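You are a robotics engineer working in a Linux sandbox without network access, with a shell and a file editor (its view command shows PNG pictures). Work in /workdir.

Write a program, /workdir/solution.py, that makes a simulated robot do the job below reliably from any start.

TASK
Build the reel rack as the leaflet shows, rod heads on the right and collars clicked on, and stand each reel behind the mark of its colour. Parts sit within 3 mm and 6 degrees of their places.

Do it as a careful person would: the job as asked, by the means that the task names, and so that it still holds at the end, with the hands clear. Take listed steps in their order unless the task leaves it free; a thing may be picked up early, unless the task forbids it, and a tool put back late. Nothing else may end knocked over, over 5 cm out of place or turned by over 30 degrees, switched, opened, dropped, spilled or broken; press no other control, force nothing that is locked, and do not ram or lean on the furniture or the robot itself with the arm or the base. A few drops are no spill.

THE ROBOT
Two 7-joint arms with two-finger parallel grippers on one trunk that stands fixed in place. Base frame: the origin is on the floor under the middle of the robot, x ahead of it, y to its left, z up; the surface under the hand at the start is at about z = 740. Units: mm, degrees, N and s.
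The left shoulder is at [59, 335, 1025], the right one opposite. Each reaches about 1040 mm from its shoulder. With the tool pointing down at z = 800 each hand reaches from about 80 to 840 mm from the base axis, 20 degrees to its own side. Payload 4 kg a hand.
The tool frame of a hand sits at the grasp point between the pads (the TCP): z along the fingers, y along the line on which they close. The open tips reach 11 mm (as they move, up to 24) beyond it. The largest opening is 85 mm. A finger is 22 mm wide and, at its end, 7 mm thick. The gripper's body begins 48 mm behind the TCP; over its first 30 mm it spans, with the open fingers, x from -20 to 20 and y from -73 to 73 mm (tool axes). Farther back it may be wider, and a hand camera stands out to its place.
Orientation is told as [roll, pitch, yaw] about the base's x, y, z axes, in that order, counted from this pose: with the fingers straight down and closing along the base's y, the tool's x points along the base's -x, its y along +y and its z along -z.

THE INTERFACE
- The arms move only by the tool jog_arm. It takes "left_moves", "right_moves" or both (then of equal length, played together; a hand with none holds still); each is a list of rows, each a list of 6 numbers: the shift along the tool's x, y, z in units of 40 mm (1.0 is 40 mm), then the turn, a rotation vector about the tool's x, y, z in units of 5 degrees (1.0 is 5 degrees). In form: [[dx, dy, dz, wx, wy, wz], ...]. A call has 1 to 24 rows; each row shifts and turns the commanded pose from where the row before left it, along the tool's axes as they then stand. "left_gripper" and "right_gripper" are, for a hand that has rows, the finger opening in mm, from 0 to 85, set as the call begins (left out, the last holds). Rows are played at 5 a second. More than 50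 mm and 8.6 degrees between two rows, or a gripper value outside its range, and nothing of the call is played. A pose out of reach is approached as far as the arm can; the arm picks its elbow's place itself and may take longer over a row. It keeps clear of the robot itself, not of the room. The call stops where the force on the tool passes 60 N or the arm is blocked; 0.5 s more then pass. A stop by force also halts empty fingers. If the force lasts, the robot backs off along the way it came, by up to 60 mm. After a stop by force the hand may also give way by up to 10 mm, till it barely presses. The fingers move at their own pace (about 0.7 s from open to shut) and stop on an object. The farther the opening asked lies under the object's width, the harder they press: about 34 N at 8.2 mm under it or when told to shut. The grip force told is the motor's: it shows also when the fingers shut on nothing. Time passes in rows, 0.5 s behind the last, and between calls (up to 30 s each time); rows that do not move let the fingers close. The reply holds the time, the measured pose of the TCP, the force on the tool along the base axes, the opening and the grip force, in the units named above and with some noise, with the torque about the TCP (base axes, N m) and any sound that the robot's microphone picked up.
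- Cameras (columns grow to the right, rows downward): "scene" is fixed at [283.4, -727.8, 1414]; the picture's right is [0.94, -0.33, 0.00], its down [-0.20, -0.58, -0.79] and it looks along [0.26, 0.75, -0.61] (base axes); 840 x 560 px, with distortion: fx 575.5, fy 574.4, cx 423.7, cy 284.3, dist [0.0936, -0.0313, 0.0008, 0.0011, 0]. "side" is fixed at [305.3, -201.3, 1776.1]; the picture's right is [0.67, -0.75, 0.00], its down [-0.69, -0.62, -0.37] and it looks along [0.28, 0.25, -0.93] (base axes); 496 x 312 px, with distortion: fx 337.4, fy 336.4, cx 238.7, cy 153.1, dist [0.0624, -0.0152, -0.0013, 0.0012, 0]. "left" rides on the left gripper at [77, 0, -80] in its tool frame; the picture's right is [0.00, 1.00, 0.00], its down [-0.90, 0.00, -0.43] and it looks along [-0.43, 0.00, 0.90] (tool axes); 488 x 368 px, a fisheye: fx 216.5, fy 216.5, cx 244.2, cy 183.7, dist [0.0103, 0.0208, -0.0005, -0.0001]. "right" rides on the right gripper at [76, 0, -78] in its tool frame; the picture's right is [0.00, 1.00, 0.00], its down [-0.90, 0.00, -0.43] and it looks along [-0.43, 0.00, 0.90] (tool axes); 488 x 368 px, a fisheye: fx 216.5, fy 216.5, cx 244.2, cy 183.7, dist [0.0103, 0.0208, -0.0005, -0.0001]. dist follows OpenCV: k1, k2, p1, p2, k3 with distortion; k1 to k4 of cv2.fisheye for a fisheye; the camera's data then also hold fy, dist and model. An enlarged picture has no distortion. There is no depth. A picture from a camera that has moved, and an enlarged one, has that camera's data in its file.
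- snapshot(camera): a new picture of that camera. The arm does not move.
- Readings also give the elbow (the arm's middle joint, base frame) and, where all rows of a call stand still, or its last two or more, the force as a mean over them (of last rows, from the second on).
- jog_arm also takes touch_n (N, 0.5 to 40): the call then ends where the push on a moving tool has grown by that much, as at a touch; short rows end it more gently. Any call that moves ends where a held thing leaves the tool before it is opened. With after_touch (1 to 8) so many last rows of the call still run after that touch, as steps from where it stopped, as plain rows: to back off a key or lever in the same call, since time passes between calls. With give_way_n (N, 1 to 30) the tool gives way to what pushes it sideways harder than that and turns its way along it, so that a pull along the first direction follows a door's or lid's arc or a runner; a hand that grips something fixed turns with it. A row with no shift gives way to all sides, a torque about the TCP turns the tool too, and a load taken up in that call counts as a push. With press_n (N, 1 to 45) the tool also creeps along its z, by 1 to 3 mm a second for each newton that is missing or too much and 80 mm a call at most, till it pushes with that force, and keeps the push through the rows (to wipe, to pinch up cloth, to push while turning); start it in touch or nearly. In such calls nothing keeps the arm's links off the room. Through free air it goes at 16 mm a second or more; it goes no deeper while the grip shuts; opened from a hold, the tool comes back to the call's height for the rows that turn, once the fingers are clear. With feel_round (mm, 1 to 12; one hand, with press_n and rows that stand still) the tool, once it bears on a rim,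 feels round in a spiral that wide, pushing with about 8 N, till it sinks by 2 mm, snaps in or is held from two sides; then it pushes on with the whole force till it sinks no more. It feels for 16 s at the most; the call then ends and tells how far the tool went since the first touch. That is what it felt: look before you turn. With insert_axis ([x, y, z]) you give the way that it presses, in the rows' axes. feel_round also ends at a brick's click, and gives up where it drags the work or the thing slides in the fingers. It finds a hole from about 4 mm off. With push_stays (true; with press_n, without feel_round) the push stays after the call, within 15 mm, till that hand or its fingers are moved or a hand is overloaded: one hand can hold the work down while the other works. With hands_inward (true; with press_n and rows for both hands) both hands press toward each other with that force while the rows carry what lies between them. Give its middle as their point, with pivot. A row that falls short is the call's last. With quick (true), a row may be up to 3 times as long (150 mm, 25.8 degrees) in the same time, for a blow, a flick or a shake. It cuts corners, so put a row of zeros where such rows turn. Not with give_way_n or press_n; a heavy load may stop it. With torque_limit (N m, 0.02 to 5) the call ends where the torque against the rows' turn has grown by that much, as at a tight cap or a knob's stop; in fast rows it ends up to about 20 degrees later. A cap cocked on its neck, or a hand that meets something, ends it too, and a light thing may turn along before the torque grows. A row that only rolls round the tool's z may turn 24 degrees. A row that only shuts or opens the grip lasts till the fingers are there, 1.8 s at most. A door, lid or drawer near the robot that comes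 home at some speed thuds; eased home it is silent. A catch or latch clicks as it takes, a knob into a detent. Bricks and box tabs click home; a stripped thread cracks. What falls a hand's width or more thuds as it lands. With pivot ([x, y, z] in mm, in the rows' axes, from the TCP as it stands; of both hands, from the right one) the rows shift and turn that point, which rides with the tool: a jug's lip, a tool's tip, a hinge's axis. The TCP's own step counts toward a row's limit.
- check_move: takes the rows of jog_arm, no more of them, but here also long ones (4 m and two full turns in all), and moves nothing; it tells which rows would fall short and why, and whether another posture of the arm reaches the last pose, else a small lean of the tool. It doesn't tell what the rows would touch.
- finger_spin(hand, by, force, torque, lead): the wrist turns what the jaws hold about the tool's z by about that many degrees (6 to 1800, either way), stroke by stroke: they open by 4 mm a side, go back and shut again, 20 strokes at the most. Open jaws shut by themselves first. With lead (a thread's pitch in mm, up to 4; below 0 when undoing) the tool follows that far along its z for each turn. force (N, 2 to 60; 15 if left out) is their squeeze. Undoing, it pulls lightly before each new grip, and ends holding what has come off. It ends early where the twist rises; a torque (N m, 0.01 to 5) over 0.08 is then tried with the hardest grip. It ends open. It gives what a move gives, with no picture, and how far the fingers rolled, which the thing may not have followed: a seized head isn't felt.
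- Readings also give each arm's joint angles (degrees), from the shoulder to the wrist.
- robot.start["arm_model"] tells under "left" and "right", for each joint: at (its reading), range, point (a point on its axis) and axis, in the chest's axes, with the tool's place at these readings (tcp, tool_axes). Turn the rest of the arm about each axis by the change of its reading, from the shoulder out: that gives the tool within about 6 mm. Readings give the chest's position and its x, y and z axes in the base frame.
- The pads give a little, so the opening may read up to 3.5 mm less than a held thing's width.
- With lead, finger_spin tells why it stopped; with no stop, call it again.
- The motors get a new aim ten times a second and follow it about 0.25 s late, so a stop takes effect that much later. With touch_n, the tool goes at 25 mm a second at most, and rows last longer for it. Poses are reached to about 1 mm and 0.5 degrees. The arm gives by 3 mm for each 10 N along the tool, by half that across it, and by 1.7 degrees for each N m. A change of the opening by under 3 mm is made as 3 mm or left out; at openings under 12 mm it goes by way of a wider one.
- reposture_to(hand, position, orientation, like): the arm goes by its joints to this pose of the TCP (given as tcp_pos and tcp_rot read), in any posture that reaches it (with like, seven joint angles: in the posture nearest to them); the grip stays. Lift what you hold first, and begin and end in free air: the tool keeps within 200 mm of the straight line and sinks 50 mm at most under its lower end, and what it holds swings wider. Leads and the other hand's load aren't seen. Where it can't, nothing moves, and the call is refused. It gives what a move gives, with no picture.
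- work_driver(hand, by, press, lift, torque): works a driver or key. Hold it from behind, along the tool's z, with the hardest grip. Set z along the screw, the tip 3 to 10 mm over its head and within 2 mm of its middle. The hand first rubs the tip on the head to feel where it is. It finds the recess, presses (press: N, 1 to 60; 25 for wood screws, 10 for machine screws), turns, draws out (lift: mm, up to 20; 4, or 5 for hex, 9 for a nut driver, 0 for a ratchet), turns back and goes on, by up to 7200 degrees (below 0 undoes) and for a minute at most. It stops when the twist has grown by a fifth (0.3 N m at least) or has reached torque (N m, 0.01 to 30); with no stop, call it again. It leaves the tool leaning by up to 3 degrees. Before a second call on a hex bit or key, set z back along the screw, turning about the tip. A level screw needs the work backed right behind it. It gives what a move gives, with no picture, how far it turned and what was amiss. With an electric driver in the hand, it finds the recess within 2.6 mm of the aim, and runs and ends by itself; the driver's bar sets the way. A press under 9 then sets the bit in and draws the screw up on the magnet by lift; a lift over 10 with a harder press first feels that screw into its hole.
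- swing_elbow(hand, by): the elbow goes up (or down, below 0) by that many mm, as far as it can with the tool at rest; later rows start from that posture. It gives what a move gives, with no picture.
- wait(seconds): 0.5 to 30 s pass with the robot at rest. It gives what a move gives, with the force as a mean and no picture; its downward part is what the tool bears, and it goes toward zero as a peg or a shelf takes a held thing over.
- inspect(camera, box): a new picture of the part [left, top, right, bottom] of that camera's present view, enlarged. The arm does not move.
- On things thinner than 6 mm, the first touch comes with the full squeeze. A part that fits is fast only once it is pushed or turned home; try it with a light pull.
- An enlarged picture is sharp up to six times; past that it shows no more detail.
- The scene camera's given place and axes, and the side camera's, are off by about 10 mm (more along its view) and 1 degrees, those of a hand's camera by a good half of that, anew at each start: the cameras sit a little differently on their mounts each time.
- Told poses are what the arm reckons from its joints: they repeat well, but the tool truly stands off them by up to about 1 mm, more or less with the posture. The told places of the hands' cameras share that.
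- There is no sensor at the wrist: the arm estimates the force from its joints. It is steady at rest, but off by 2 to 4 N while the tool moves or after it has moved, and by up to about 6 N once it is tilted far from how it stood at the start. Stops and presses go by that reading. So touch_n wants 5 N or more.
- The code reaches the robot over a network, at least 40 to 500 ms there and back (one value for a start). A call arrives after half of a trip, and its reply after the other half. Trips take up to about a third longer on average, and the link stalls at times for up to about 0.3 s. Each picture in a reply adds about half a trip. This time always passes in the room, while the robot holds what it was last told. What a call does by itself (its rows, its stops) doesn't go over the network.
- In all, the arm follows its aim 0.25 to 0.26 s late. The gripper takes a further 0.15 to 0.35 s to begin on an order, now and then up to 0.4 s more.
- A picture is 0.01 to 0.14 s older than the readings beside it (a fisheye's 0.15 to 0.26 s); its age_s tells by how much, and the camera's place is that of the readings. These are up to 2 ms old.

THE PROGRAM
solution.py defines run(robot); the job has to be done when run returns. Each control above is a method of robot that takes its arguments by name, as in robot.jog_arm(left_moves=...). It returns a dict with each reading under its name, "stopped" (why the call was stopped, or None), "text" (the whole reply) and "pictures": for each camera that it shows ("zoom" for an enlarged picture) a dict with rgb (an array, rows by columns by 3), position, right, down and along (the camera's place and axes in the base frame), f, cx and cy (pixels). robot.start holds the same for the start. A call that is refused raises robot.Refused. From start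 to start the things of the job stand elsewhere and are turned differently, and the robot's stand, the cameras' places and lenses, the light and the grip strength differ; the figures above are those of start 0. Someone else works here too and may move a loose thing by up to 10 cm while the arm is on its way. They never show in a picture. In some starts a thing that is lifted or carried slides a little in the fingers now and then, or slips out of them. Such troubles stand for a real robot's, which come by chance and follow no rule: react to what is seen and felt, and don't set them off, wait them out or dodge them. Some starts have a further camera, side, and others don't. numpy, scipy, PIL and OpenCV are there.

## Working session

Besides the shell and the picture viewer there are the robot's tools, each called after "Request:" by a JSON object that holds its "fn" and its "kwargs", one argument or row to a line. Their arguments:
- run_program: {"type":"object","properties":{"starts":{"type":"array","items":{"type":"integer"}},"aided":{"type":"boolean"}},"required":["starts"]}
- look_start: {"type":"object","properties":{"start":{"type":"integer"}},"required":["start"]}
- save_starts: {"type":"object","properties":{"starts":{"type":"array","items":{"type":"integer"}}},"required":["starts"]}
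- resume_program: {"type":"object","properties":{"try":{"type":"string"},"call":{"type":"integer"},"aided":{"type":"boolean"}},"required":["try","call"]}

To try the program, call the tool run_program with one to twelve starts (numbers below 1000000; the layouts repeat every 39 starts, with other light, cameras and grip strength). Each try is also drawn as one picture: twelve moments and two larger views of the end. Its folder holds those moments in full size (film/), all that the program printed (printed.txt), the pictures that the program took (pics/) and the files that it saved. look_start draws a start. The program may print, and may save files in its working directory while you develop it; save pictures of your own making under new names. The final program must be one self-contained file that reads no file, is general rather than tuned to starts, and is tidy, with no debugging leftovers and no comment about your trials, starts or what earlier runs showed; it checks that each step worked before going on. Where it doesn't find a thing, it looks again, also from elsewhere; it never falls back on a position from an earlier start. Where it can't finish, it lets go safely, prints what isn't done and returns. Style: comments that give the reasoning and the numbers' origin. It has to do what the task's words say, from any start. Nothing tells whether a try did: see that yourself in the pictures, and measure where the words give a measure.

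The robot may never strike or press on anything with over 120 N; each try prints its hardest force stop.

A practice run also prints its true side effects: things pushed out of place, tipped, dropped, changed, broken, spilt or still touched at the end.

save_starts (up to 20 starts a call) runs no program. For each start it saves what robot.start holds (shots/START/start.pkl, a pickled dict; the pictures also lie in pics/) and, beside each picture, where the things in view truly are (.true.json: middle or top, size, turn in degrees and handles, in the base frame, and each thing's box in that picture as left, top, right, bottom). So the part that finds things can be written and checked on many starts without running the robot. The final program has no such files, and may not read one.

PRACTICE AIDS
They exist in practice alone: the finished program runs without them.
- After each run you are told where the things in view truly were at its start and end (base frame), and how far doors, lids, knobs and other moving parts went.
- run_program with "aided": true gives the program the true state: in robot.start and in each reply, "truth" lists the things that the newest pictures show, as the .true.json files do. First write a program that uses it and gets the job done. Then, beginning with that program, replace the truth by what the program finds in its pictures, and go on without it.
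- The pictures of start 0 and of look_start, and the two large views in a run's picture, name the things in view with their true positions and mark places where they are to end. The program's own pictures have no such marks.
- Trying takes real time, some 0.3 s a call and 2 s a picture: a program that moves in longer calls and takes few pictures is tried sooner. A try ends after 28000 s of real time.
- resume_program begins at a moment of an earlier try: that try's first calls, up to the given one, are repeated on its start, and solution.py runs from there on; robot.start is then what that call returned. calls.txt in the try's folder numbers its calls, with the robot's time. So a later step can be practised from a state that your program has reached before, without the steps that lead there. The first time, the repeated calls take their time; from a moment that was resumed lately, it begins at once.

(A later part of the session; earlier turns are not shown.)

```bash
cd /workdir && cat src/00_doc.py src/10_geometry.py src/60_hand.py
```

```text
"""Builds the reel rack as its leaflet shows, and stands the four reels in it.

The hands' cameras are calibrated on the rack's base. From then on every part is found by fitting its shape to the
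edges in enlarged pictures. The base is brought before the robot with its marks toward it. Each further part is
picked up, measured in the fingers together with the rack, pushed into its seat by touch, and looked at there.
After any setback the hands draw back, the table is surveyed again, and the step is done anew.
"""

import collections
import copy
import functools
import itertools

import cv2
import numpy as np
from scipy import ndimage
from scipy.spatial import ConvexHull
from scipy.spatial.transform import Rotation

# ----------------------------------------------------------------------------
# Poses: 4 x 4 matrices, in mm and degrees
# ----------------------------------------------------------------------------

X, Y, Z = np.eye(3)
POINT_DOWN = np.diag([-1.0, 1.0, -1.0])  # the tool's axes at roll = pitch = yaw = 0


def unit(v):
    v = np.asarray(v, float)
    return v / np.maximum(np.linalg.norm(v, axis=-1, keepdims=True), 1e-9)


def wrap(angle, period=360.0):
    return (angle + period / 2) % period - period / 2


def turn(axis, angle):
    return Rotation.from_rotvec(unit(axis) * angle, degrees=True).as_matrix()


def pose(at=(0, 0, 0), axes=np.eye(3)):
    T = np.eye(4)
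    T[:3, :3], T[:3, 3] = axes, at
    return T


def inv(T):
    return pose(-T[:3, :3].T @ T[:3, 3], T[:3, :3].T)


def apply(T, points):
    return np.asarray(points, float) @ T[:3, :3].T + T[:3, 3]


def swept(poses, points):
    """The points at each of a stack of poses."""
    poses = np.asarray(poses)
    return points @ poses[:, :3, :3].transpose(0, 2, 1) + poses[:, None, :3, 3]


def shifted(T, by):
    """T moved along the base's axes."""
    return pose(T[:3, 3] + by, T[:3, :3])


def twist(T):
    """Shift and rotation vector of T."""
    return np.r_[T[:3, 3], Rotation.from_matrix(T[:3, :3]).as_rotvec(degrees=True)]


def from_twist(t):
    return pose(t[:3], Rotation.from_rotvec(t[3:], degrees=True).as_matrix())


def apart(A, B):
    """Distance and angle between two poses."""
    t = twist(inv(A) @ B)
    return np.linalg.norm(t[:3]), np.linalg.norm(t[3:])


def angle_between(a, b):
    return np.degrees(np.arccos(np.clip(unit(a) @ unit(b), -1, 1)))


def heading(v):
    return np.degrees(np.arctan2(v[1], v[0]))


def level(at, yaw):
    return pose(at, turn(Z, yaw))


def tool_down(at, yaw):
    return pose(at, turn(Z, yaw) @ POINT_DOWN)


def grid(*axes):
    return np.stack(np.meshgrid(*axes, indexing="ij"), -1)


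# ----------------------------------------------------------------------------
# Moving the hands and taking pictures
# ----------------------------------------------------------------------------

ROW_SHIFT, ROW_TURN, MAX_ROWS = 40.0, 5.0, 24  # the units and the limit of jog_arm's rows
FAST, CARRY, SLOW = 45.0, 16.0, 5.0            # mm a row: empty, loaded, and near things
TURN_STEP = 8.0                                # degrees a row; 8.6 are allowed
UPPER_ARM, FOREARM, WRIST_BEHIND_TCP = 421.0, 314.0, 310.0  # from the arm's model
WRIST_REACH = 712.0                            # keeps off the stretched arm
WRIST_LEAST_X = 230.0                          # keeps the wrist off the trunk
SEAM = 25.0                                    # how far to keep from the ends of the last joint's turn


class Setback(Exception):
    """A step did not go as planned and has to be looked at again."""


def camera_pose(picture):
    axes = np.column_stack([picture[key] for key in ("right", "down", "along")])
    return pose(picture["position"], Rotation.from_matrix(axes).as_matrix())


def lean_and_yaw(T):
    """A tool's axes as a yaw of the upright tool, followed by a lean (a rotation vector)."""
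    lean = Rotation.align_vectors(T[:3, 2], -Z)[0]
    return lean.as_rotvec(degrees=True), heading(-lean.inv().apply(T[:3, 0]))


class Hand:
    sigma = None  # as a link in a chain, a hand is where its readings say

    def __init__(self, rig, name):
        self.rig, self.name = rig, name
        self.side = 1 if name == "left" else -1
        self.offset = np.zeros(3)  # how far the tool truly stands off its told place
        start = rig.reading
        self.shoulder = np.add(start["chest position"], start["arm_model"][name]["point"][1])
        self.lens = start["pictures"][name]
        self.cast = colour_cast(self.lens["rgb"])
        self.told_mount = inv(self.T) @ camera_pose(self.lens)
        self.mount = Link(self.told_mount)
        self.aim = self.T  # the commanded pose: rows count from it, and the robot doesn't tell it

    def read(self, key):
        return np.array(self.rig.reading[f"{self.name}_{key}"], float)

    @property
    def T(self):
        return pose(self.read("tcp_pos") + self.offset, Rotation.from_euler("xyz", self.read("tcp_rot"), True).as_matrix() @ POINT_DOWN)

    @property
    def gap(self):
        return float(self.read("finger_gap"))

    @property
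    def pinching(self):
        return self.gap > 3 and self.read("grasp_force") > 5

    def stretch(self, T):
        return np.linalg.norm(T[:3, 3] - WRIST_BEHIND_TCP * T[:3, 2] - self.shoulder)

    def winding(self, T):
        """The tool's yaw from the arm's own direction. With the elbow up, the last joint's range
        covers 5 to 355 degrees of it: the camera can't be swung through the shoulder's side."""
        return (lean_and_yaw(T)[1] - heading(T[:3, 3] - self.shoulder)) % 360

    def can_take(self, T, slack=0):
        """Whether the arm takes the pose with its elbow up, its limits widened by the slack (mm and degrees).
        Far leaned, the wrist has to stay bent downward."""
        wrist = T[:3, 3] - WRIST_BEHIND_TCP * T[:3, 2]
        line, stretch, lean = wrist - self.shoulder, self.stretch(T), angle_between(T[:3, 2], -Z)
        if max(stretch - WRIST_REACH, WRIST_LEAST_X - wrist[0], lean - 56, abs(self.winding(T) - 180) - 180 + SEAM) > slack:
            return False
        if lean < 36 + slack:
            return True
        dip = np.degrees(np.arccos((stretch ** 2 + FOREARM ** 2 - UPPER_ARM ** 2) / (2 * stretch * FOREARM)))
        forearm = turn(np.cross(Z, line), dip) @ line
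        return np.cross(forearm, T[:3, 2]) @ np.cross(Z, line) > 0 and 25 < angle_between(forearm, T[:3, 2]) < 105

    def within_reach(self, T, pivot):
        """T leaned about the pivot, wrist toward the shoulder, just as far as the reach needs."""
        axis = np.cross(Z, self.shoulder - pivot)
        for angle in range(0, 46, 3):
            leaned = pose(pivot, turn(axis, angle)) @ pose(-np.asarray(pivot)) @ T
            if self.stretch(leaned) <= WRIST_REACH:
                break
        return leaned

    def path(self, goals, step, rows=1):
        """One pose a row through the goals, so many rows to each at least, the wrist turning the way its range allows."""
        poses, here = [], self.aim
        by_joint = 180 - self.side * self.read("joint angles")[6]
        winding = by_joint + wrap(self.winding(here) - by_joint)
        for goal in goals:
            (lean0, yaw0), (lean1, yaw1) = lean_and_yaw(here), lean_and_yaw(goal)
            swing = wrap(heading(goal[:3, 3] - self.shoulder) - heading(here[:3, 3] - self.shoulder))
            spin = wrap(yaw1 - yaw0)
            if abs(spin) > 5 or abs(swing) > 5:
                spin = self.winding(goal) - winding + swing
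            winding += spin - swing
            shift = goal[:3, 3] - here[:3, 3]
            angle = np.hypot(spin, np.linalg.norm(lean1 - lean0)) * 1.04
            n = int(max(rows, np.ceil(np.linalg.norm(shift) / step), np.ceil(angle / min(TURN_STEP, step))))
            if len(poses) > 1 and step > 2 * SLOW:
                poses.append(here)  # a still row, so that the lagging arm doesn't cut the corner
            for s in np.arange(1, n + 1) / n:
                lean = Rotation.from_rotvec(lean0 + s * (lean1 - lean0), degrees=True).as_matrix()
                poses.append(pose(here[:3, 3] + s * shift, lean @ turn(Z, yaw0 + s * spin) @ POINT_DOWN))
            here = goal
        return poses

    def move(self, *goals, step=FAST, grip=None, rest=0, **options):
        """Goes through the goals and rests for so many rows. Tells whether a touch ended the move."""
        poses = self.path(goals, step)
        poses += [poses[-1] if poses else self.aim] * rest
        return self.rig.play({self: poses}, {self: grip}, **options)

    def set_grip(self, gap):
        self.move(grip=gap, rest=1)  # a lone still row lasts till the fingers are there

    def resync(self, share=1.0):
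        """Takes the measured pose for the commanded one; the joints' friction makes it only so good."""
        self.aim = self.aim @ from_twist(share * twist(inv(self.aim) @ self.T))

    def settle(self, goal, point=(0, 0, 0), tolerance=0.35):
        """Goes to the goal, and makes up for friction till a point in the tool's axes is close to it."""
        self.move(goal, step=2 * SLOW, rest=1)
        for _ in range(3):
            if np.linalg.norm(apply(self.T, point) - apply(goal, point), axis=-1).max() < tolerance:
                break
            self.resync(0.7)
            self.move(goal, rest=1)

    def body(self, T=None, gap=None):
        return Body(make_hand(round(self.gap if gap is None else gap)), Link(self.T if T is None else T))

    def photograph(self, points, margin=10.0):
        """An enlarged picture of these points and the margin round them."""
        seen = apply(inv(self.T @ self.mount.T), points).reshape(-1, 3)
        seen = seen[:, None] + margin * np.array([X, -X, Y, -Y])
        flat = (seen[..., :2] / np.maximum(seen[..., 2:], 1.0)).reshape(-1, 2).clip(-1.3, 1.3)
        corners = grid(*np.c_[flat.min(0), flat.max(0)])
        lens = self.lens
        K = np.array([[lens["f"], 0, lens["cx"]], [0, lens["fy"], lens["cy"]], [0, 0, 1]])
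        pixels = cv2.fisheye.distortPoints(corners, K, np.asarray(lens["dist"], float))
        # inspect gives the square round the box's undistorted corners, so the inner box is enough.
        low = np.array([pixels[0, :, 0].max(), pixels[:, 0, 1].max()])
        high = np.array([pixels[1, :, 0].min(), pixels[:, 1, 1].min()])
        size = np.array(lens["rgb"].shape[1::-1])
        low = np.clip(low, 0, size - 30)
        high = np.clip(high, low + 30, size)
        picture = self.rig.call("inspect", camera=self.name, box=[int(v) for v in (*low, *np.ceil(high))])["pictures"]["zoom"]
        tool = Link(shifted(camera_pose(picture) @ inv(self.told_mount), self.offset))
        return View(picture, self.cast, [tool, self.mount], [Body(make_hand(round(self.gap), camera=False), tool), self.rig.other(self).body()])


class Rig:
    """Both hands and the robot's latest reading."""

    def __init__(self, robot):
        self.robot, self.reading = robot, robot.start
        self.hands = self.left, self.right = Hand(self, "left"), Hand(self, "right")

    def other(self, hand):
        return self.right if hand is self.left else self.left

    def call(self, control, **arguments):
        try:
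            reply = getattr(self.robot, control)(**arguments)
        except self.robot.Refused as refusal:
            raise Setback(f"{control} was refused: {refusal}") from refusal
        if "left_tcp_pos" in reply:
            self.reading = reply
        return reply

    def play(self, paths, grips=None, pressing=False, **options):
        """Plays the hands' paths together. Tells whether a touch ended them; any other stop is a setback."""
        count = max(len(poses) for poses in paths.values())
        paths = {hand: [hand.aim] + poses + [(poses or [hand.aim])[-1]] * (count - len(poses))
                 for hand, poses in paths.items()}
        for first in range(0, count, MAX_ROWS):
            arguments = dict(options)
            for hand, poses in paths.items():
                part = poses[first:first + MAX_ROWS + 1]
                steps = np.array([twist(inv(a) @ b) for a, b in zip(part, part[1:])])
                arguments[f"{hand.name}_moves"] = (steps / np.repeat([ROW_SHIFT, ROW_TURN], 3)).round(5).tolist()
                if grips and grips.get(hand) is not None:
                    arguments[f"{hand.name}_gripper"] = float(np.clip(grips[hand], 0, 85))
                hand.aim = part[-1]
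            stopped = self.call("jog_arm", **arguments)["stopped"]
            if stopped:
                touched = "touch_n" in options and "as much as was asked" in stopped
                for hand, poses in paths.items():
                    hand.aim = nearest_on(poses[first:first + MAX_ROWS + 1], hand.T) if touched else hand.T
                if touched:
                    return True
                raise Setback(stopped)
        for hand in paths:
            shift, angle = apart(hand.aim, hand.T)
            if not pressing:
                hand.resync(1.0 if shift > 2.5 or angle > 1.0 else 0.3)
                if shift > 12 or angle > 5:
                    raise Setback(f"the {hand.name} hand fell {shift:.0f} mm and {angle:.0f} degrees short")
        return False

    def move_both(self, left, right, step=FAST, grips=None, rest=0, **options):
        paths = {self.left: self.left.path(left, step), self.right: self.right.path(right, step)}
        longest = max(paths.values(), key=len)
        longest += longest[-1:] * rest
        return self.play(paths, grips, **options)


def nearest_on(poses, T):
    """The pose on a path that lies nearest to T: after a touch, the commanded pose is there."""
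    best = []
    for a, b in zip(poses, poses[1:]):
        way = b[:3, 3] - a[:3, 3]
        s = np.clip((T[:3, 3] - a[:3, 3]) @ way / max(way @ way, 1e-9), 0, 1)
        best.append(a @ from_twist(s * twist(inv(a) @ b)))
    return min(best, key=lambda P: np.linalg.norm(P[:3, 3] - T[:3, 3]))
```

```bash
cd /workdir && cat src/65_plan.py src/70_bench.py
```

```text
# ----------------------------------------------------------------------------
# Where parts go, and how they are held
# ----------------------------------------------------------------------------

HOVER = 105.0  # this far back from a grasp, the hand's camera has the part in the middle of its view
REEL_Z = ROD_Z + np.sqrt((REEL_RADIUS + ROD_RADIUS) ** 2 - HOLE_Y ** 2)  # a reel rests on both rods
ROLLING = ("rod",) + COLOURS
ROUND = ROLLING + ("collar",)  # in the rack, their turn about their own x doesn't matter


def twins(kind, T):
    """The poses in which a part looks the same as at T."""
    return [T] if kind in ("base", "rod") else [T, T @ pose(axes=turn(X if kind == "collar" else Z, 180))]


class Seat:
    """A part's place in the rack's axes. It goes in along 'way', from 'standoff' mm before the place, with the
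    hand's camera on the side 'camera'. 'eyes' are the directions from which the free hand watches, and 'leads'
    the part's points that have to hit their holes. With 'lanes', it comes from so far behind the rack."""

    def __init__(self, name, kind, hand, T, way, standoff, camera, eyes, leads=((0, 0, 0),), lanes=()):
        self.name, self.kind, self.hand, self.T = name, kind, hand, T
        self.way, self.standoff, self.camera, self.eyes, self.leads, self.lanes = way, standoff, camera, eyes, leads, lanes

    def holds(self, T):
        """Whether a part at T, in the rack's axes, sits within the task's 3 mm and 6 degrees."""
        if self.kind in ROUND:
            angle = min(angle_between(P[:3, 0], T[:3, 0]) for P in twins(self.kind, self.T))
        else:
            angle = min(apart(P, T)[1] for P in twins(self.kind, self.T))
        return apart(self.T, T)[0] < 3 and angle < 6


LANES = (125, 112, 95)  # the longer the better, as far as the arm reaches
ROD_SIDES = (("back", HOLE_Y), ("front", -HOLE_Y))
SEATS = (  # in the leaflet's order
    [Seat(f"divider {i + 1}", "divider", "left", pose((x, 0, SLOT_FLOOR)), -Z, 38, Y, [(0.85, 0, 1)],
          [(0, -52, 0), (0, 52, 0)], LANES) for i, x in enumerate(SLOTS)]
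    + [Seat(f"{side} rod", "rod", "right", level((WALL_OUTSIDE, y, ROD_Z + 1), 180), -X, ROD_LENGTH + 14, X,
            [(-0.45, -0.8, 0.85), (-0.45, 0.15, 1)], [(ROD_LENGTH, 0, 0)]) for side, y in ROD_SIDES]
    + [Seat(f"{side} collar", "collar", "left", pose((-WALL_OUTSIDE - COLLAR_LENGTH / 2, y, ROD_Z - 0.5)), X, 24, -X,
            [(0.7, 0, 1)]) for side, y in ROD_SIDES]
    + [Seat("tape guide", "guide", "left", pose((0, PEG_Y, PLATE_TOP)), -Z, 26, -Y, [(0.85, -0.3, 0.9)],
            [(-73, 0, 0), (73, 0, 0)])]
    + [Seat(f"{colour} reel", colour, "left", pose((x, 0, REEL_Z)), -Z, 62, Y, [(0.85, 0, 1)], lanes=LANES)
       for colour, x in zip(COLOURS, BAYS)])


class Fitted(Body):
    """A part in its seat: it goes wherever the rack goes."""

    def __init__(self, seat, rack):
        super().__init__(SHAPES[seat.kind], rack.chain[0], Link(seat.T))
        self.seat, self.kind = seat, seat.kind


class Grip:
    """A way to pinch a part, in its own axes: the pads close along 'across' on 'width' mm, from 'opening'. The tips
    go 'bite' mm beyond 'point', or up to 'spare' less where they would meet the table or the part's own 'floor'.
    The hand may lean by up to 'lean' about the closing line, and roll by up to 'roll' across it.
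    With 'ahead', the camera is on the other side."""

    def __init__(self, across, point, width, opening, bite, spare=4.5, floor=-np.inf, lean=30, roll=0, ahead=None):
        self.across, self.point, self.width, self.opening = across, point, width, opening
        self.bite, self.spare, self.floor, self.ahead = bite, spare, floor, ahead
        self.tilts = list(itertools.product(range(-lean, lean + 1, 6), range(-roll, roll + 1, 6)))

    def tools(self, T):
        """The tool's poses on a part at T."""
        across = T[:3, :3] @ self.across
        if abs(across[2]) > 0.71:
            return
        down, tip = unit(across * across[2] - Z), finger_tip(self.width)
        corners = box([-11, 11], np.array([-1, 1]) * (self.opening / 2 + 7), [tip])
        for y, (lean, roll) in itertools.product((across, -across), self.tilts):
            axes = np.c_[np.cross(y, down), y, down] @ turn(Y, lean) @ turn(X, roll)
            tool = pose(apply(T, self.point) + (self.bite - tip) * axes[:, 2], axes)
            lack = max(0, TABLE + 1.4 - apply(tool, corners)[:, 2].min(), self.floor - apply(inv(T) @ tool, corners)[:, 2].min())
            if lack < -self.spare * axes[2, 2] and (self.ahead is None or axes[:, 0] @ T[:3, :3] @ self.ahead < 0):
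                yield backed_off(tool, lack / -axes[2, 2])


# The grips with which a part can go into the rack.
GRIPS = {
    # The fingers go into the second and fourth slot, over the base's centre of weight.
    "base": [Grip(X, (0, -13, PLATE_TOP), 60.2, 66, 5.5, 2.5, floor=SLOT_FLOOR + 1.5)],
    "divider": [Grip(X, (0, y, 51), 12, opening, 10) for opening in (19, 16) for y in (0, -10, 10)],
    # The pads stay 2 mm behind the head's face and 3.5 mm behind the collar's, which have to meet the wall.
    "rod": [Grip(Y, (-13, 0, 0), 2 * HEAD_RADIUS, 28, 7, 3.5, lean=0, roll=30, ahead=X)],
    "collar": [Grip(Y, (-6.2, 0, 0), 2 * COLLAR_RADIUS, 28, 7.2, 3, lean=12, ahead=X)],
    # By its middle tooth: there is no room for a finger between the guide and the dividers.
    "guide": [Grip(X, (0, 0, 16), TOOTH, 23, 3.6, 3, floor=12.3)],
    **{colour: [Grip(X, (0, 0, 0), REEL_WIDTH, 28, 28 - REEL_RADIUS)] for colour in COLOURS}}

# Further grips, to bring a part nearer or to turn it over: leaned one way to take it, the other way to lay it down.
OTHER_GRIPS = {
    "divider": [Grip(Z, (0, 0, 31), DIVIDER_HEIGHT, 72, 4.5, 11, lean=48)]
               + [Grip(X, (0, y, 38), 12, 21, 8, lean=54) for y in (-30, 30)],
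    "rod": [Grip(Y, (-8, 0, 0), 2 * HEAD_RADIUS, 28, 7, 3.5, lean=18, roll=24)],
    "collar": [Grip(Y, (0, 0, 0), 2 * COLLAR_RADIUS, 27, 7.2, 12, lean=54, roll=12),
               Grip(X, (0, 0, 0), COLLAR_LENGTH, 24, 7.2, 6, roll=6)],
    "guide": [Grip(Y, (0, 0, 10), 14.2, 23, 6), Grip(X, (0, 0, 16), TOOTH, 23, 3.6, 11, floor=4, lean=48)]}


class Load(Body):
    """A part in a hand, which is the first link of its chain. The second is its slide between the pads."""
    SLIDE = [5, 0.8, 5, 0.7, 6, 0.7]

    def __init__(self, hand, part, grip, tool):
        pinch = pose((0, 0, finger_tip(grip.width) - 8))
        super().__init__(part.shape, hand, Link(pinch, self.SLIDE), Link(inv(tool @ pinch) @ part.T))
        self.hand, self.part, self.kind, self.grip, self.grasp = hand, part, part.kind, grip, tool

    @property
    def in_hand(self):
        return self.chain[1].T @ self.chain[2].T

    @property
    def sag(self):
        """How far the part can slide and swing down before it leaves the fingers."""
        return 8.0 if self.kind in ("base", "collar") else 22.0

    def search(self, views):
        """Fits the slide to the pictures: from where it was and, while that fits badly, from farther off."""
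        slide, before, trials = self.chain[1], self.chain[1].T, []
        pairs = [(view.loosened(None), self) for view in views]
        for x, z, swing in itertools.product((0, -12, 12), (0, 10), (0, -15, 15, -30, 30, -45, 45)):
            slide.T = before @ from_twist(np.array([x, 0, z, 0, swing, 0]))
            trials.append((np.mean(fit(pairs, (9, 9, 6, 4, 2.5, 1.5, 1))), slide.T))
            if trials[-1][0] > 0.7:
                break
        slide.T = max(trials, key=lambda trial: trial[0])[1]

    def seen_at(self, T):
        self.chain[1].T = inv(self.hand.T) @ T @ inv(self.chain[2].T)

    def tools_for(self, T, roll):
        """The tool's poses that put the part at T; with roll, turned about the part's x till most upright."""
        tool = inv(self.in_hand)
        return [P @ pose(axes=turn(X, roll * (heading(-P[2, 1:3]) - heading(tool[1:3, 2])))) @ tool for P in twins(self.kind, T)]


def backed_off(T, distance):
    return T @ pose((0, 0, -distance))


# ----------------------------------------------------------------------------
# Knowing the table, and getting about over it
# ----------------------------------------------------------------------------

HEADROOM = 9.5  # mm over whatever a hand or its load passes
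KIT = {**dict.fromkeys(COLOURS, 1), "rod": 2, "divider": 5, "guide": 1, "collar": 2}  # easiest to tell first
PLATE = box([-93, 93], [-91, 58], [PLATE_TOP])


class Bench:
    """Where everything is, how the hands get round it, and how they look at it."""

    def __init__(self, robot):
        self.rig = Rig(robot)
        self.rack, self.load = None, None
        self.loose, self.fitted = [], {}
        self.disturbed = set()  # the kinds that may no longer lie as they were laid out
        self.clutter = np.full(MAP_SIZE, TABLE + 110, np.float32)  # until surveyed: as high as the reels

    def assembly(self):
        held = self.load and self.load.part
        return [self.rack, *self.fitted.values()] if self.rack and self.rack is not held else []

    def still_loose(self, kind):
        return KIT[kind] - sum(body.kind == kind for body in self.fitted.values())

    def relief(self, margin, without=None):
        return Relief(self.clutter, [body for body in self.loose + self.assembly() if body is not without], margin)

    def crowded(self, hand, poses):
        other = self.rig.other(hand).body()
        return any(overlap(hand.body(T), other, 30.0) for T in poses[::-3])

    def make_room(self, hand, poses):
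        if self.crowded(hand, poses):
            if self.load and self.load.hand is not hand:
                raise Setback("the hands are in each other's way")
            self.park(self.rig.other(hand))

    def hop(self, hand, goal, gap):
        """The goals that lead an empty hand straight to the goal or, if anything is in the way, just over it."""
        line = np.array([hand.aim] + hand.path([goal], 8.0))
        lack = HEADROOM - self.relief(8).clearance(swept(line, make_hand(round(max(hand.gap, gap))).skin))
        height = (line[:, 2, 3] + lack).max()
        return [shifted(T, Z * max(height - T[2, 3], 0)) for T in (hand.aim, goal) if lack.max() > 0] + [goal]

    def travel(self, hand, goal, gap):
        """Goes to the goal. Fingers that stand between things are lifted out before they open."""
        goals = self.hop(hand, goal, gap)
        self.make_room(hand, hand.path(goals, FAST))
        if len(goals) > 1 and gap > hand.gap + 5:
            hand.move(goals.pop(0))
        hand.move(*goals, grip=gap, rest=1)

    def park(self, hand):
        at = np.array([400, hand.side * 430, 1020])
        if np.linalg.norm(hand.T[:3, 3] - at) > 5:
            goal = tool_down(at, heading(at - hand.shoulder) + np.clip(hand.winding(hand.aim), 60, 300))
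            hand.move(*self.hop(hand, goal, hand.gap))

    def carry(self, goal):
        """Takes the load to the goal, slowly and by the way on which it would fall least far: over the table if it can."""
        load, hand, relief = self.load, self.load.hand, self.relief(8)
        held, fingers = apply(load.in_hand, load.shape.skin), make_hand(round(hand.gap)).skin
        start, end = hand.aim[:2, 3], goal[:2, 3]

        def route(via, turning, stride=1):
            """The turning poses along two straight legs, each as low as it may be, and the legs' length."""
            poses, legs = np.array([hand.aim] + turning), np.cumsum(np.linalg.norm([0 * via, via - start, end - via], axis=1))
            for axis in (0, 1):
                poses[:, axis, 3] = np.interp(np.linspace(0, legs[-1], len(poses)), legs, [start[axis], via[axis], end[axis]])
            poses[:, 2, 3] += HEADROOM - np.minimum(relief.clearance(swept(poses, fingers[::stride])),
                                                    relief.clearance(swept(poses, held[::stride])) - load.sag)
            return poses, legs[-1]

        def risk(via):
            poses, length = route(via, turning, 5)
            return length * np.mean((swept(poses, held[::5])[..., 2].min(1) - TABLE) ** 2)

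        turning = hand.path([goal], FAST, rows=40)
        low = np.maximum(np.minimum(start, end) - 180, WORK_AREA[0] + 90)  # well away from the table's edge
        high = np.minimum(np.maximum(start, end) + 180, WORK_AREA[1] - 90)
        vias = sorted([(start + end) / 2, *grid(*map(np.arange, low, high, (45, 45))).reshape(-1, 2)], key=risk)
        via = next((via for via in vias if all(hand.can_take(T, 6) for T in route(via, turning, 5)[0])), (start + end) / 2)
        length = np.linalg.norm(via - start) + np.linalg.norm(end - via)
        poses, _ = route(via, hand.path([goal], FAST, rows=int(length / CARRY) + 1))
        # It rises a row before it has to, and no faster than it goes; it doesn't dip under a high goal at the end.
        heights, rows = ndimage.maximum_filter1d(poses[:, 2, 3], 3), np.arange(len(poses))
        heights[-1] = max(heights[-1], goal[2, 3])
        poses[:, 2, 3] = (heights - CARRY * np.abs(rows - rows[:, None])).max(1)
        rise, sink = (np.linspace(a, b, 2 + int(apart(a, b)[0] / CARRY)) for a, b in ((hand.aim, poses[0]), (poses[-1], goal)))
        self.make_room(hand, poses)
        LOG('carry', load.kind, 'via', via, 'length %.0f' % length, 'fall', (swept(poses, held)[..., 2].min(1) - TABLE).round()[::3])
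        self.rig.play({hand: [*rise[1:], *poses, *sink, goal]})

    def look(self, hand, points, margin=10.0):
        view = hand.photograph(points, margin)
        view.screens += self.assembly() + ([self.load] if self.load else [])
        return view

    def watch(self, hand, points, toward_eye, distances=(300, 350, 400, 450), margin=10.0):
        """Photographs the points from about that direction, with the least awkward pose of the hand."""
        target, mount, relief, choices = (points.min(0) + points.max(0)) / 2, hand.mount.T, self.relief(15), []
        for detour in (np.zeros(3), *(angle * way for angle in (12, 24) for way in (X, -X, Y, -Y))):
            ray = -Rotation.from_rotvec(detour, degrees=True).apply(unit(toward_eye))
            for yaw in range(0, 360, 15):
                upright = tool_down((0, 0, 0), yaw)[:3, :3]
                swing = Rotation.align_vectors(ray, upright @ mount[:3, 2])[0].as_rotvec(degrees=True)
                lean = max(np.linalg.norm(swing) - 10, 0)  # 10 degrees off the camera's axis is clear of the fingers
                axes = turn(swing, lean) @ upright
                for distance in distances:
                    T = pose(target - distance * ray - axes @ mount[:3, 3], axes)
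                    if lean < 35 and hand.can_take(T):
                        swivel = abs(hand.winding(T) - hand.winding(hand.aim))
                        choices.append((lean + 3 * np.linalg.norm(detour) + 0.1 * swivel + 0.2 * distance, T))
        for _, T in sorted(choices, key=lambda choice: choice[0]):
            if relief.clearance(apply(T, make_hand(85).skin)) > 15 and not (
                    self.load and (self.crowded(hand, [T]) or self.crowded(hand, hand.path(self.hop(hand, T, 85), FAST)))):
                self.travel(hand, T, 85)
                return self.look(hand, points, margin)
        raise Setback(f"the {hand.name} hand has nowhere to watch from")

    def wide_views(self, thorough=False):
        """Four pictures from 300 mm up that cover the table; if thorough, four more from nearer and farther."""
        views = []
        for hand in self.rig.hands:
            if hand.T[2, 3] < 1000 or hand.side * hand.T[1, 3] < 0:
                self.park(hand)
        for x, *ys in [(540, 130, -370), (540, 370, -130)] + thorough * [(400, 220, -220), (660, 220, -220)]:
            self.rig.move_both(*([tool_down((x, y, 1040), 90 * np.sign(y))] for y in ys), rest=1,
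                               grips=dict.fromkeys(self.rig.hands, 85))
            for hand, y in zip(self.rig.hands, ys):
                views.append(hand.photograph(box([x - 270, x + 310], [y - 220 * hand.side, y + 180 * hand.side], [TABLE]), 0))
        return views

    def survey(self, views):
        """Finds the rack, all parts that are still loose, and what else stands about."""
        self.follow_rack(views)
        table, earlier, self.loose = Survey(views), self.loose, []
        for kind in KIT:
            if self.still_loose(kind):
                lies = list(dict.fromkeys([AS_DELIVERED[kind]] + LIES[kind] * (kind in self.disturbed)))
                self.loose += table.parts(lies, self.still_loose(kind), [part for part in earlier if part.kind == kind],
                                          self.assembly() + self.loose)
        self.clutter = table.clutter(self.assembly() + self.loose)
        LOG('survey', [(p.kind, p.lie.steps, *p.middle.round().tolist(), round(float(p.merit), 2)) for p in self.loose], 'rack', self.rack.middle)
        return table

    def follow_rack(self, views):
        """Finds the rack again, wherever it has gone."""
        for view in views:
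            view.screens = view.hands + self.assembly() + ([self.load] if self.load else [])
        before = self.rack.T
        if refine(self.rack, views).merit < 0.75:
            self.rack.rest_at(before)
            trials = []
            for T in [before] + [T for view in views for T in guesses(view, self.rack.lie, WORK_AREA, 2)]:
                self.rack.rest_at(T)
                trials.append((refine(self.rack, views, (8, 6, 4, 3, 2, 1.2, 0.8)).merit, self.rack.T))
            merit, T = max(trials, key=lambda trial: trial[0])
            self.rack.rest_at(T if merit > 0.4 else before)
            if merit <= 0.4:
                raise Setback("the rack is not in sight")
        self.rack.rest_at(self.rack.T)

    def align(self, views):
        """Fits the rack to close pictures. The first one counts as told; the others may err as their arms do."""
        self.rack.rest_at(self.rack.T)
        before = self.rack.T
        for view in views[1:]:
            view.chain[0].sigma = 2 * ARM_ERROR
        agreements = fit([(view, self.rack) for view in views], (6, 4, 2.5, 1.5, 1, 0.6))
        LOG('align', np.round(agreements, 2), twist(inv(before) @ self.rack.T))
        for view in views:
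            view.chain[0].sigma = None
        if max(agreements) < 0.6:
            self.rack.rest_at(before)
            raise Setback("the rack is not where it was")

    def calibrate(self):
        """Finds the base, and from three pictures of it with each hand turned differently, where the cameras
        truly sit on the hands (up to 16 mm off their told places) and how the two arms' reckonings differ."""
        for hand in self.rig.hands:
            hand.mount.T = hand.told_mount
        wide = self.wide_views(thorough="base" in self.disturbed)
        base, views = find_base(wide, WORK_AREA), []
        if base is None:
            raise Setback("the base is not in sight")
        middle = base.middle * [1, 1, 0] + Z * TABLE
        for hand in self.rig.hands[::-1]:
            self.park(self.rig.other(hand))
            for winding in (90, 180, 270)[::hand.side]:
                T = tool_down(middle + 175 * Z, heading(middle - hand.shoulder) + winding) @ pose((-45, 0, 0))
                hand.move(hand.within_reach(T, middle), rest=1)
                views.append(hand.photograph(base.points, 20))
                seen, tool = find_base(views[-1:], middle[:2] + [[-170], [170]]), views[-1].chain[0]
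                if seen is None:
                    raise Setback("the base has moved")
                tool.T, tool.sigma = base.T @ inv(seen.T) @ tool.T, ARM_ERROR
        rack = Part(base.lie, level((*base.T[:2, 3], TABLE), heading(base.T[:3, 0])), [30, 30, 0.1, 0.02, 0.02, 8])
        for hand in self.rig.hands:
            hand.mount.sigma = np.array([8, 8, 12, 0.7, 0.7, 0.7])
        agreements = fit([(view, rack) for view in views], (2, 2, 1.5, 1, 1, 0.6))
        for hand in self.rig.hands:
            hand.mount.sigma = None
        if min(agreements) < 0.75 or max(apart(view.chain[0].first, view.chain[0].T)[0] for view in views) > 3:
            raise Setback("the pictures of the base don't agree")
        for hand in self.rig.hands:
            tools = [view.chain[0] for view in views if view.chain[1] is hand.mount]
            error = np.mean([apply(tool.T @ inv(tool.first), middle) - middle for tool in tools], 0)
            hand.offset, hand.aim = hand.offset + error, shifted(hand.aim, error)
            LOG('offset', hand.name, hand.offset, np.round(agreements, 2))
        self.rack = Part(base.lie, rack.T)
        self.survey(wide)
```

```bash
cd /workdir && cat src/75_handle.py
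```

```text
# ----------------------------------------------------------------------------
# Picking parts up and laying them down
# ----------------------------------------------------------------------------

GUARD = 9.0  # N: a touch that ends a careful move; the reading drifts by up to 4 N


class Handler(Bench):
    def __init__(self, robot):
        super().__init__(robot)
        self.in_work = None  # the part or the load that was handled last
        self.misses = []     # the places where a close look did not show the part that was expected

    def plan(self, part, grips, hands, suits):
        """The best load that a hand can make of the part: in reach, upright, clear of all else, fit for its purpose."""
        reliefs = [self.relief(margin, without=part) for margin in (0, 2, 5)]
        choices = [(angle_between(tool[:3, 2], -Z) + 2 * rank + 0.01 * hand.stretch(tool) + 0.02 * abs(hand.winding(tool) - 180),
                    hand, grip, tool) for rank, grip in enumerate(grips) for tool in grip.tools(part.T) for hand in hands
                   if hand.can_take(tool) and hand.can_take(backed_off(tool, 40))]
        best, least = None, np.inf
        for cost, hand, grip, tool in sorted(choices, key=lambda choice: choice[0]):
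            if cost >= least:
                break
            points = swept([backed_off(tool, back) for back in (0, 15, 40)], make_hand(grip.opening).skin)
            tight = sum(relief.clearance(points).min() < 0 for relief in reliefs)
            load = Load(hand, part, grip, tool)
            if tight < 3 and cost + 8 * tight ** 2 < least and suits(load):
                best, least = load, cost + 8 * tight ** 2
        return best

    def find_again(self, part, view):
        """Updates the part from a close picture. A collar is told, and its ends apart, by its seam."""
        view.screens = [body for body in view.screens if body is not part]
        anchor = apply(part.chain[0].T, part.lie.anchor)
        others = [other for other in self.loose if other is not part]
        earlier, turns = ([], (0, 45, 90, 135)) if part.kind == "collar" else ([part], (0,))  # its outline is nearly round
        found = [seen for seen in find([part.lie], [view], anchor[:2] + [[-24], [24]], 3, earlier, turns)
                 if seen.merit > CLOSE_MERIT[part.kind] and not any(overlap(seen, other, -3.0) for other in others)]
        places = [seen.chain[0].T for seen in found[:1]]
        if places and part.kind == "collar" and part.lie.steps == 0:  # a seam is a tenth darker, and grain a hundredth
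            LOG('seam', np.round([seam_depth(view, places[0] @ level((0, 0, 0), yaw) @ part.lie.T) for yaw in (0, 180)], 3))
            places = [T for T in (places[0], places[0] @ level((0, 0, 0), 180)) if seam_depth(view, T @ part.lie.T) > 0.035]
        if len(places) != 1:
            self.misses.append(part.middle)
            raise Setback(f"the {part.kind} is not where it seemed to be")
        part.rest_at(places[0])
        LOG('find_again', part.kind, 'merit %.2f' % found[0].merit, part.middle, 'yaw %.1f' % heading(part.T[:3, 0]), 'true', TRUE(part.kind, part.middle))
        DRAW([view], [part])

    def pick(self, part, plan):
        """Looks at the part from above its grasp and again from just before it, then takes it.
        Tells whether the plan gave a grasp on the part as it turned out to lie."""
        self.in_work, load = part, plan()
        for _ in range(3):
            if load is None:
                return False
            hand, before = load.hand, load
            hover = hand.within_reach(backed_off(load.grasp, HOVER), part.middle)
            lack = HEADROOM - self.relief(8).clearance(apply(hover, make_hand(85).skin))
            self.travel(hand, shifted(hover, Z * max(lack, 0)), 85)
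            self.find_again(part, self.look(hand, part.points, 25))
            load = plan()
            if load and load.hand is hand and apart(before.grasp, load.grasp)[1] < 20:
                break
        else:
            return False
        tool, grip = load.grasp, load.grip
        LOG('grasp', hand.name, twist(inv(tool_down(tool[:3, 3], lean_and_yaw(tool)[1])) @ tool)[3:], 'width', grip.width)
        depth = finger_tip(grip.width) - apply(load.in_hand, part.shape.skin)[:, 2].min()
        hand.set_grip(grip.opening)
        self.travel(hand, backed_off(tool, min(depth + 14, 70)), grip.opening)
        if part.kind != "rod" and agreement(self.look(hand, part.points), part, 2.0) < 0.35:
            raise Setback(f"the {part.kind} has moved")
        if hand.move(tool, step=SLOW, rest=1, touch_n=GUARD):
            raise Setback(f"the fingers met something on the way to the {part.kind}")
        hand.set_grip(0)
        if not -4 < hand.gap - grip.width < 2:  # the pads give a little
            raise Setback(f"the fingers closed to {hand.gap:.1f} mm on the {part.kind}")
        self.in_work = self.load = load
        self.loose = [other for other in self.loose if other is not part]
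        return True

    def release(self):
        """Opens no wider than the part's neighbours allow, and draws back to where the camera sees it."""
        load, hand = self.load, self.load.hand
        self.in_work, self.load = Part(load.part.lie, load.T @ inv(load.part.lie.T)), None
        hand.set_grip(min(load.grip.opening, hand.gap + (4 if load.kind in COLOURS else 8)))
        hand.resync()
        hand.move(backed_off(hand.aim, 30), step=2 * SLOW)
        hand.move(hand.within_reach(backed_off(hand.aim, HOVER - 30), self.in_work.middle), rest=1)

    def laying(self, load, places):
        """The most upright pose of the tool that lays the load at one of the places, and that place; or None."""
        choices = [(angle_between(tool[:3, 2], -Z) + 0.05 * abs(load.hand.winding(tool) - 180) + 0.2 * rank, tool, place)
                   for rank, place in enumerate(places) for tool in load.tools_for(place.T, load.kind in ROLLING)
                   if load.hand.can_take(tool) and load.hand.can_take(backed_off(tool, 40))]
        relief = choices and self.relief(5, without=load.part)
        for _, tool, place in sorted(choices, key=lambda choice: choice[0]):
            if relief.clearance(apply(tool, make_hand(load.grip.opening).skin)) > 0:
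                return tool, place
        return None

    def set_down(self, tool, place):
        """Lowers the load onto the table by touch. A hand that is relieved of the base's 7 N feels that, too."""
        hand, part = self.load.hand, self.load.part
        self.carry(shifted(tool, Z * (HEADROOM + self.load.sag)))
        hand.move(shifted(tool, -0.5 * Z), step=3.0, rest=1, touch_n=GUARD + 6 * (part is self.rack))
        self.release()
        if part is self.rack:
            part.rest_at(place.T)
        else:
            self.loose.append(place)

    def study(self, kind, site):
        """The parts of a kind that lie near the site in any way, as two close pictures show them."""
        reach = 60 + np.ptp(SHAPES[kind].skin, axis=0).max() / 2
        points = [*site[:2], TABLE + 20] + box([-reach, reach], [-reach, reach], [0])
        hand = self.rig.left if site[1] > -100 else self.rig.right
        views = [self.watch(hand, points, eye) for eye in ((-0.1, 0.5 * hand.side, 1), (-0.45, -0.35 * hand.side, 1))]
        found = find_fallen(kind, views, site[:2] + [[-reach], [reach]])
        LOG('study', kind, site, [(p.lie.steps, p.middle.round(), round(float(p.merit), 2)) for p in found], 'true', TRUE(kind, site))
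        DRAW(views, found[:1])
        others = [other for other in self.assembly() + self.loose if other.kind != kind or other not in self.loose]
        return [part for part in found if part.merit > CLOSE_MERIT[kind] + 0.1 and part.points[:, 2].min() > TABLE - 4
                and not any(overlap(part, other, -9 if other is self.rack else -5) for other in others)]
```

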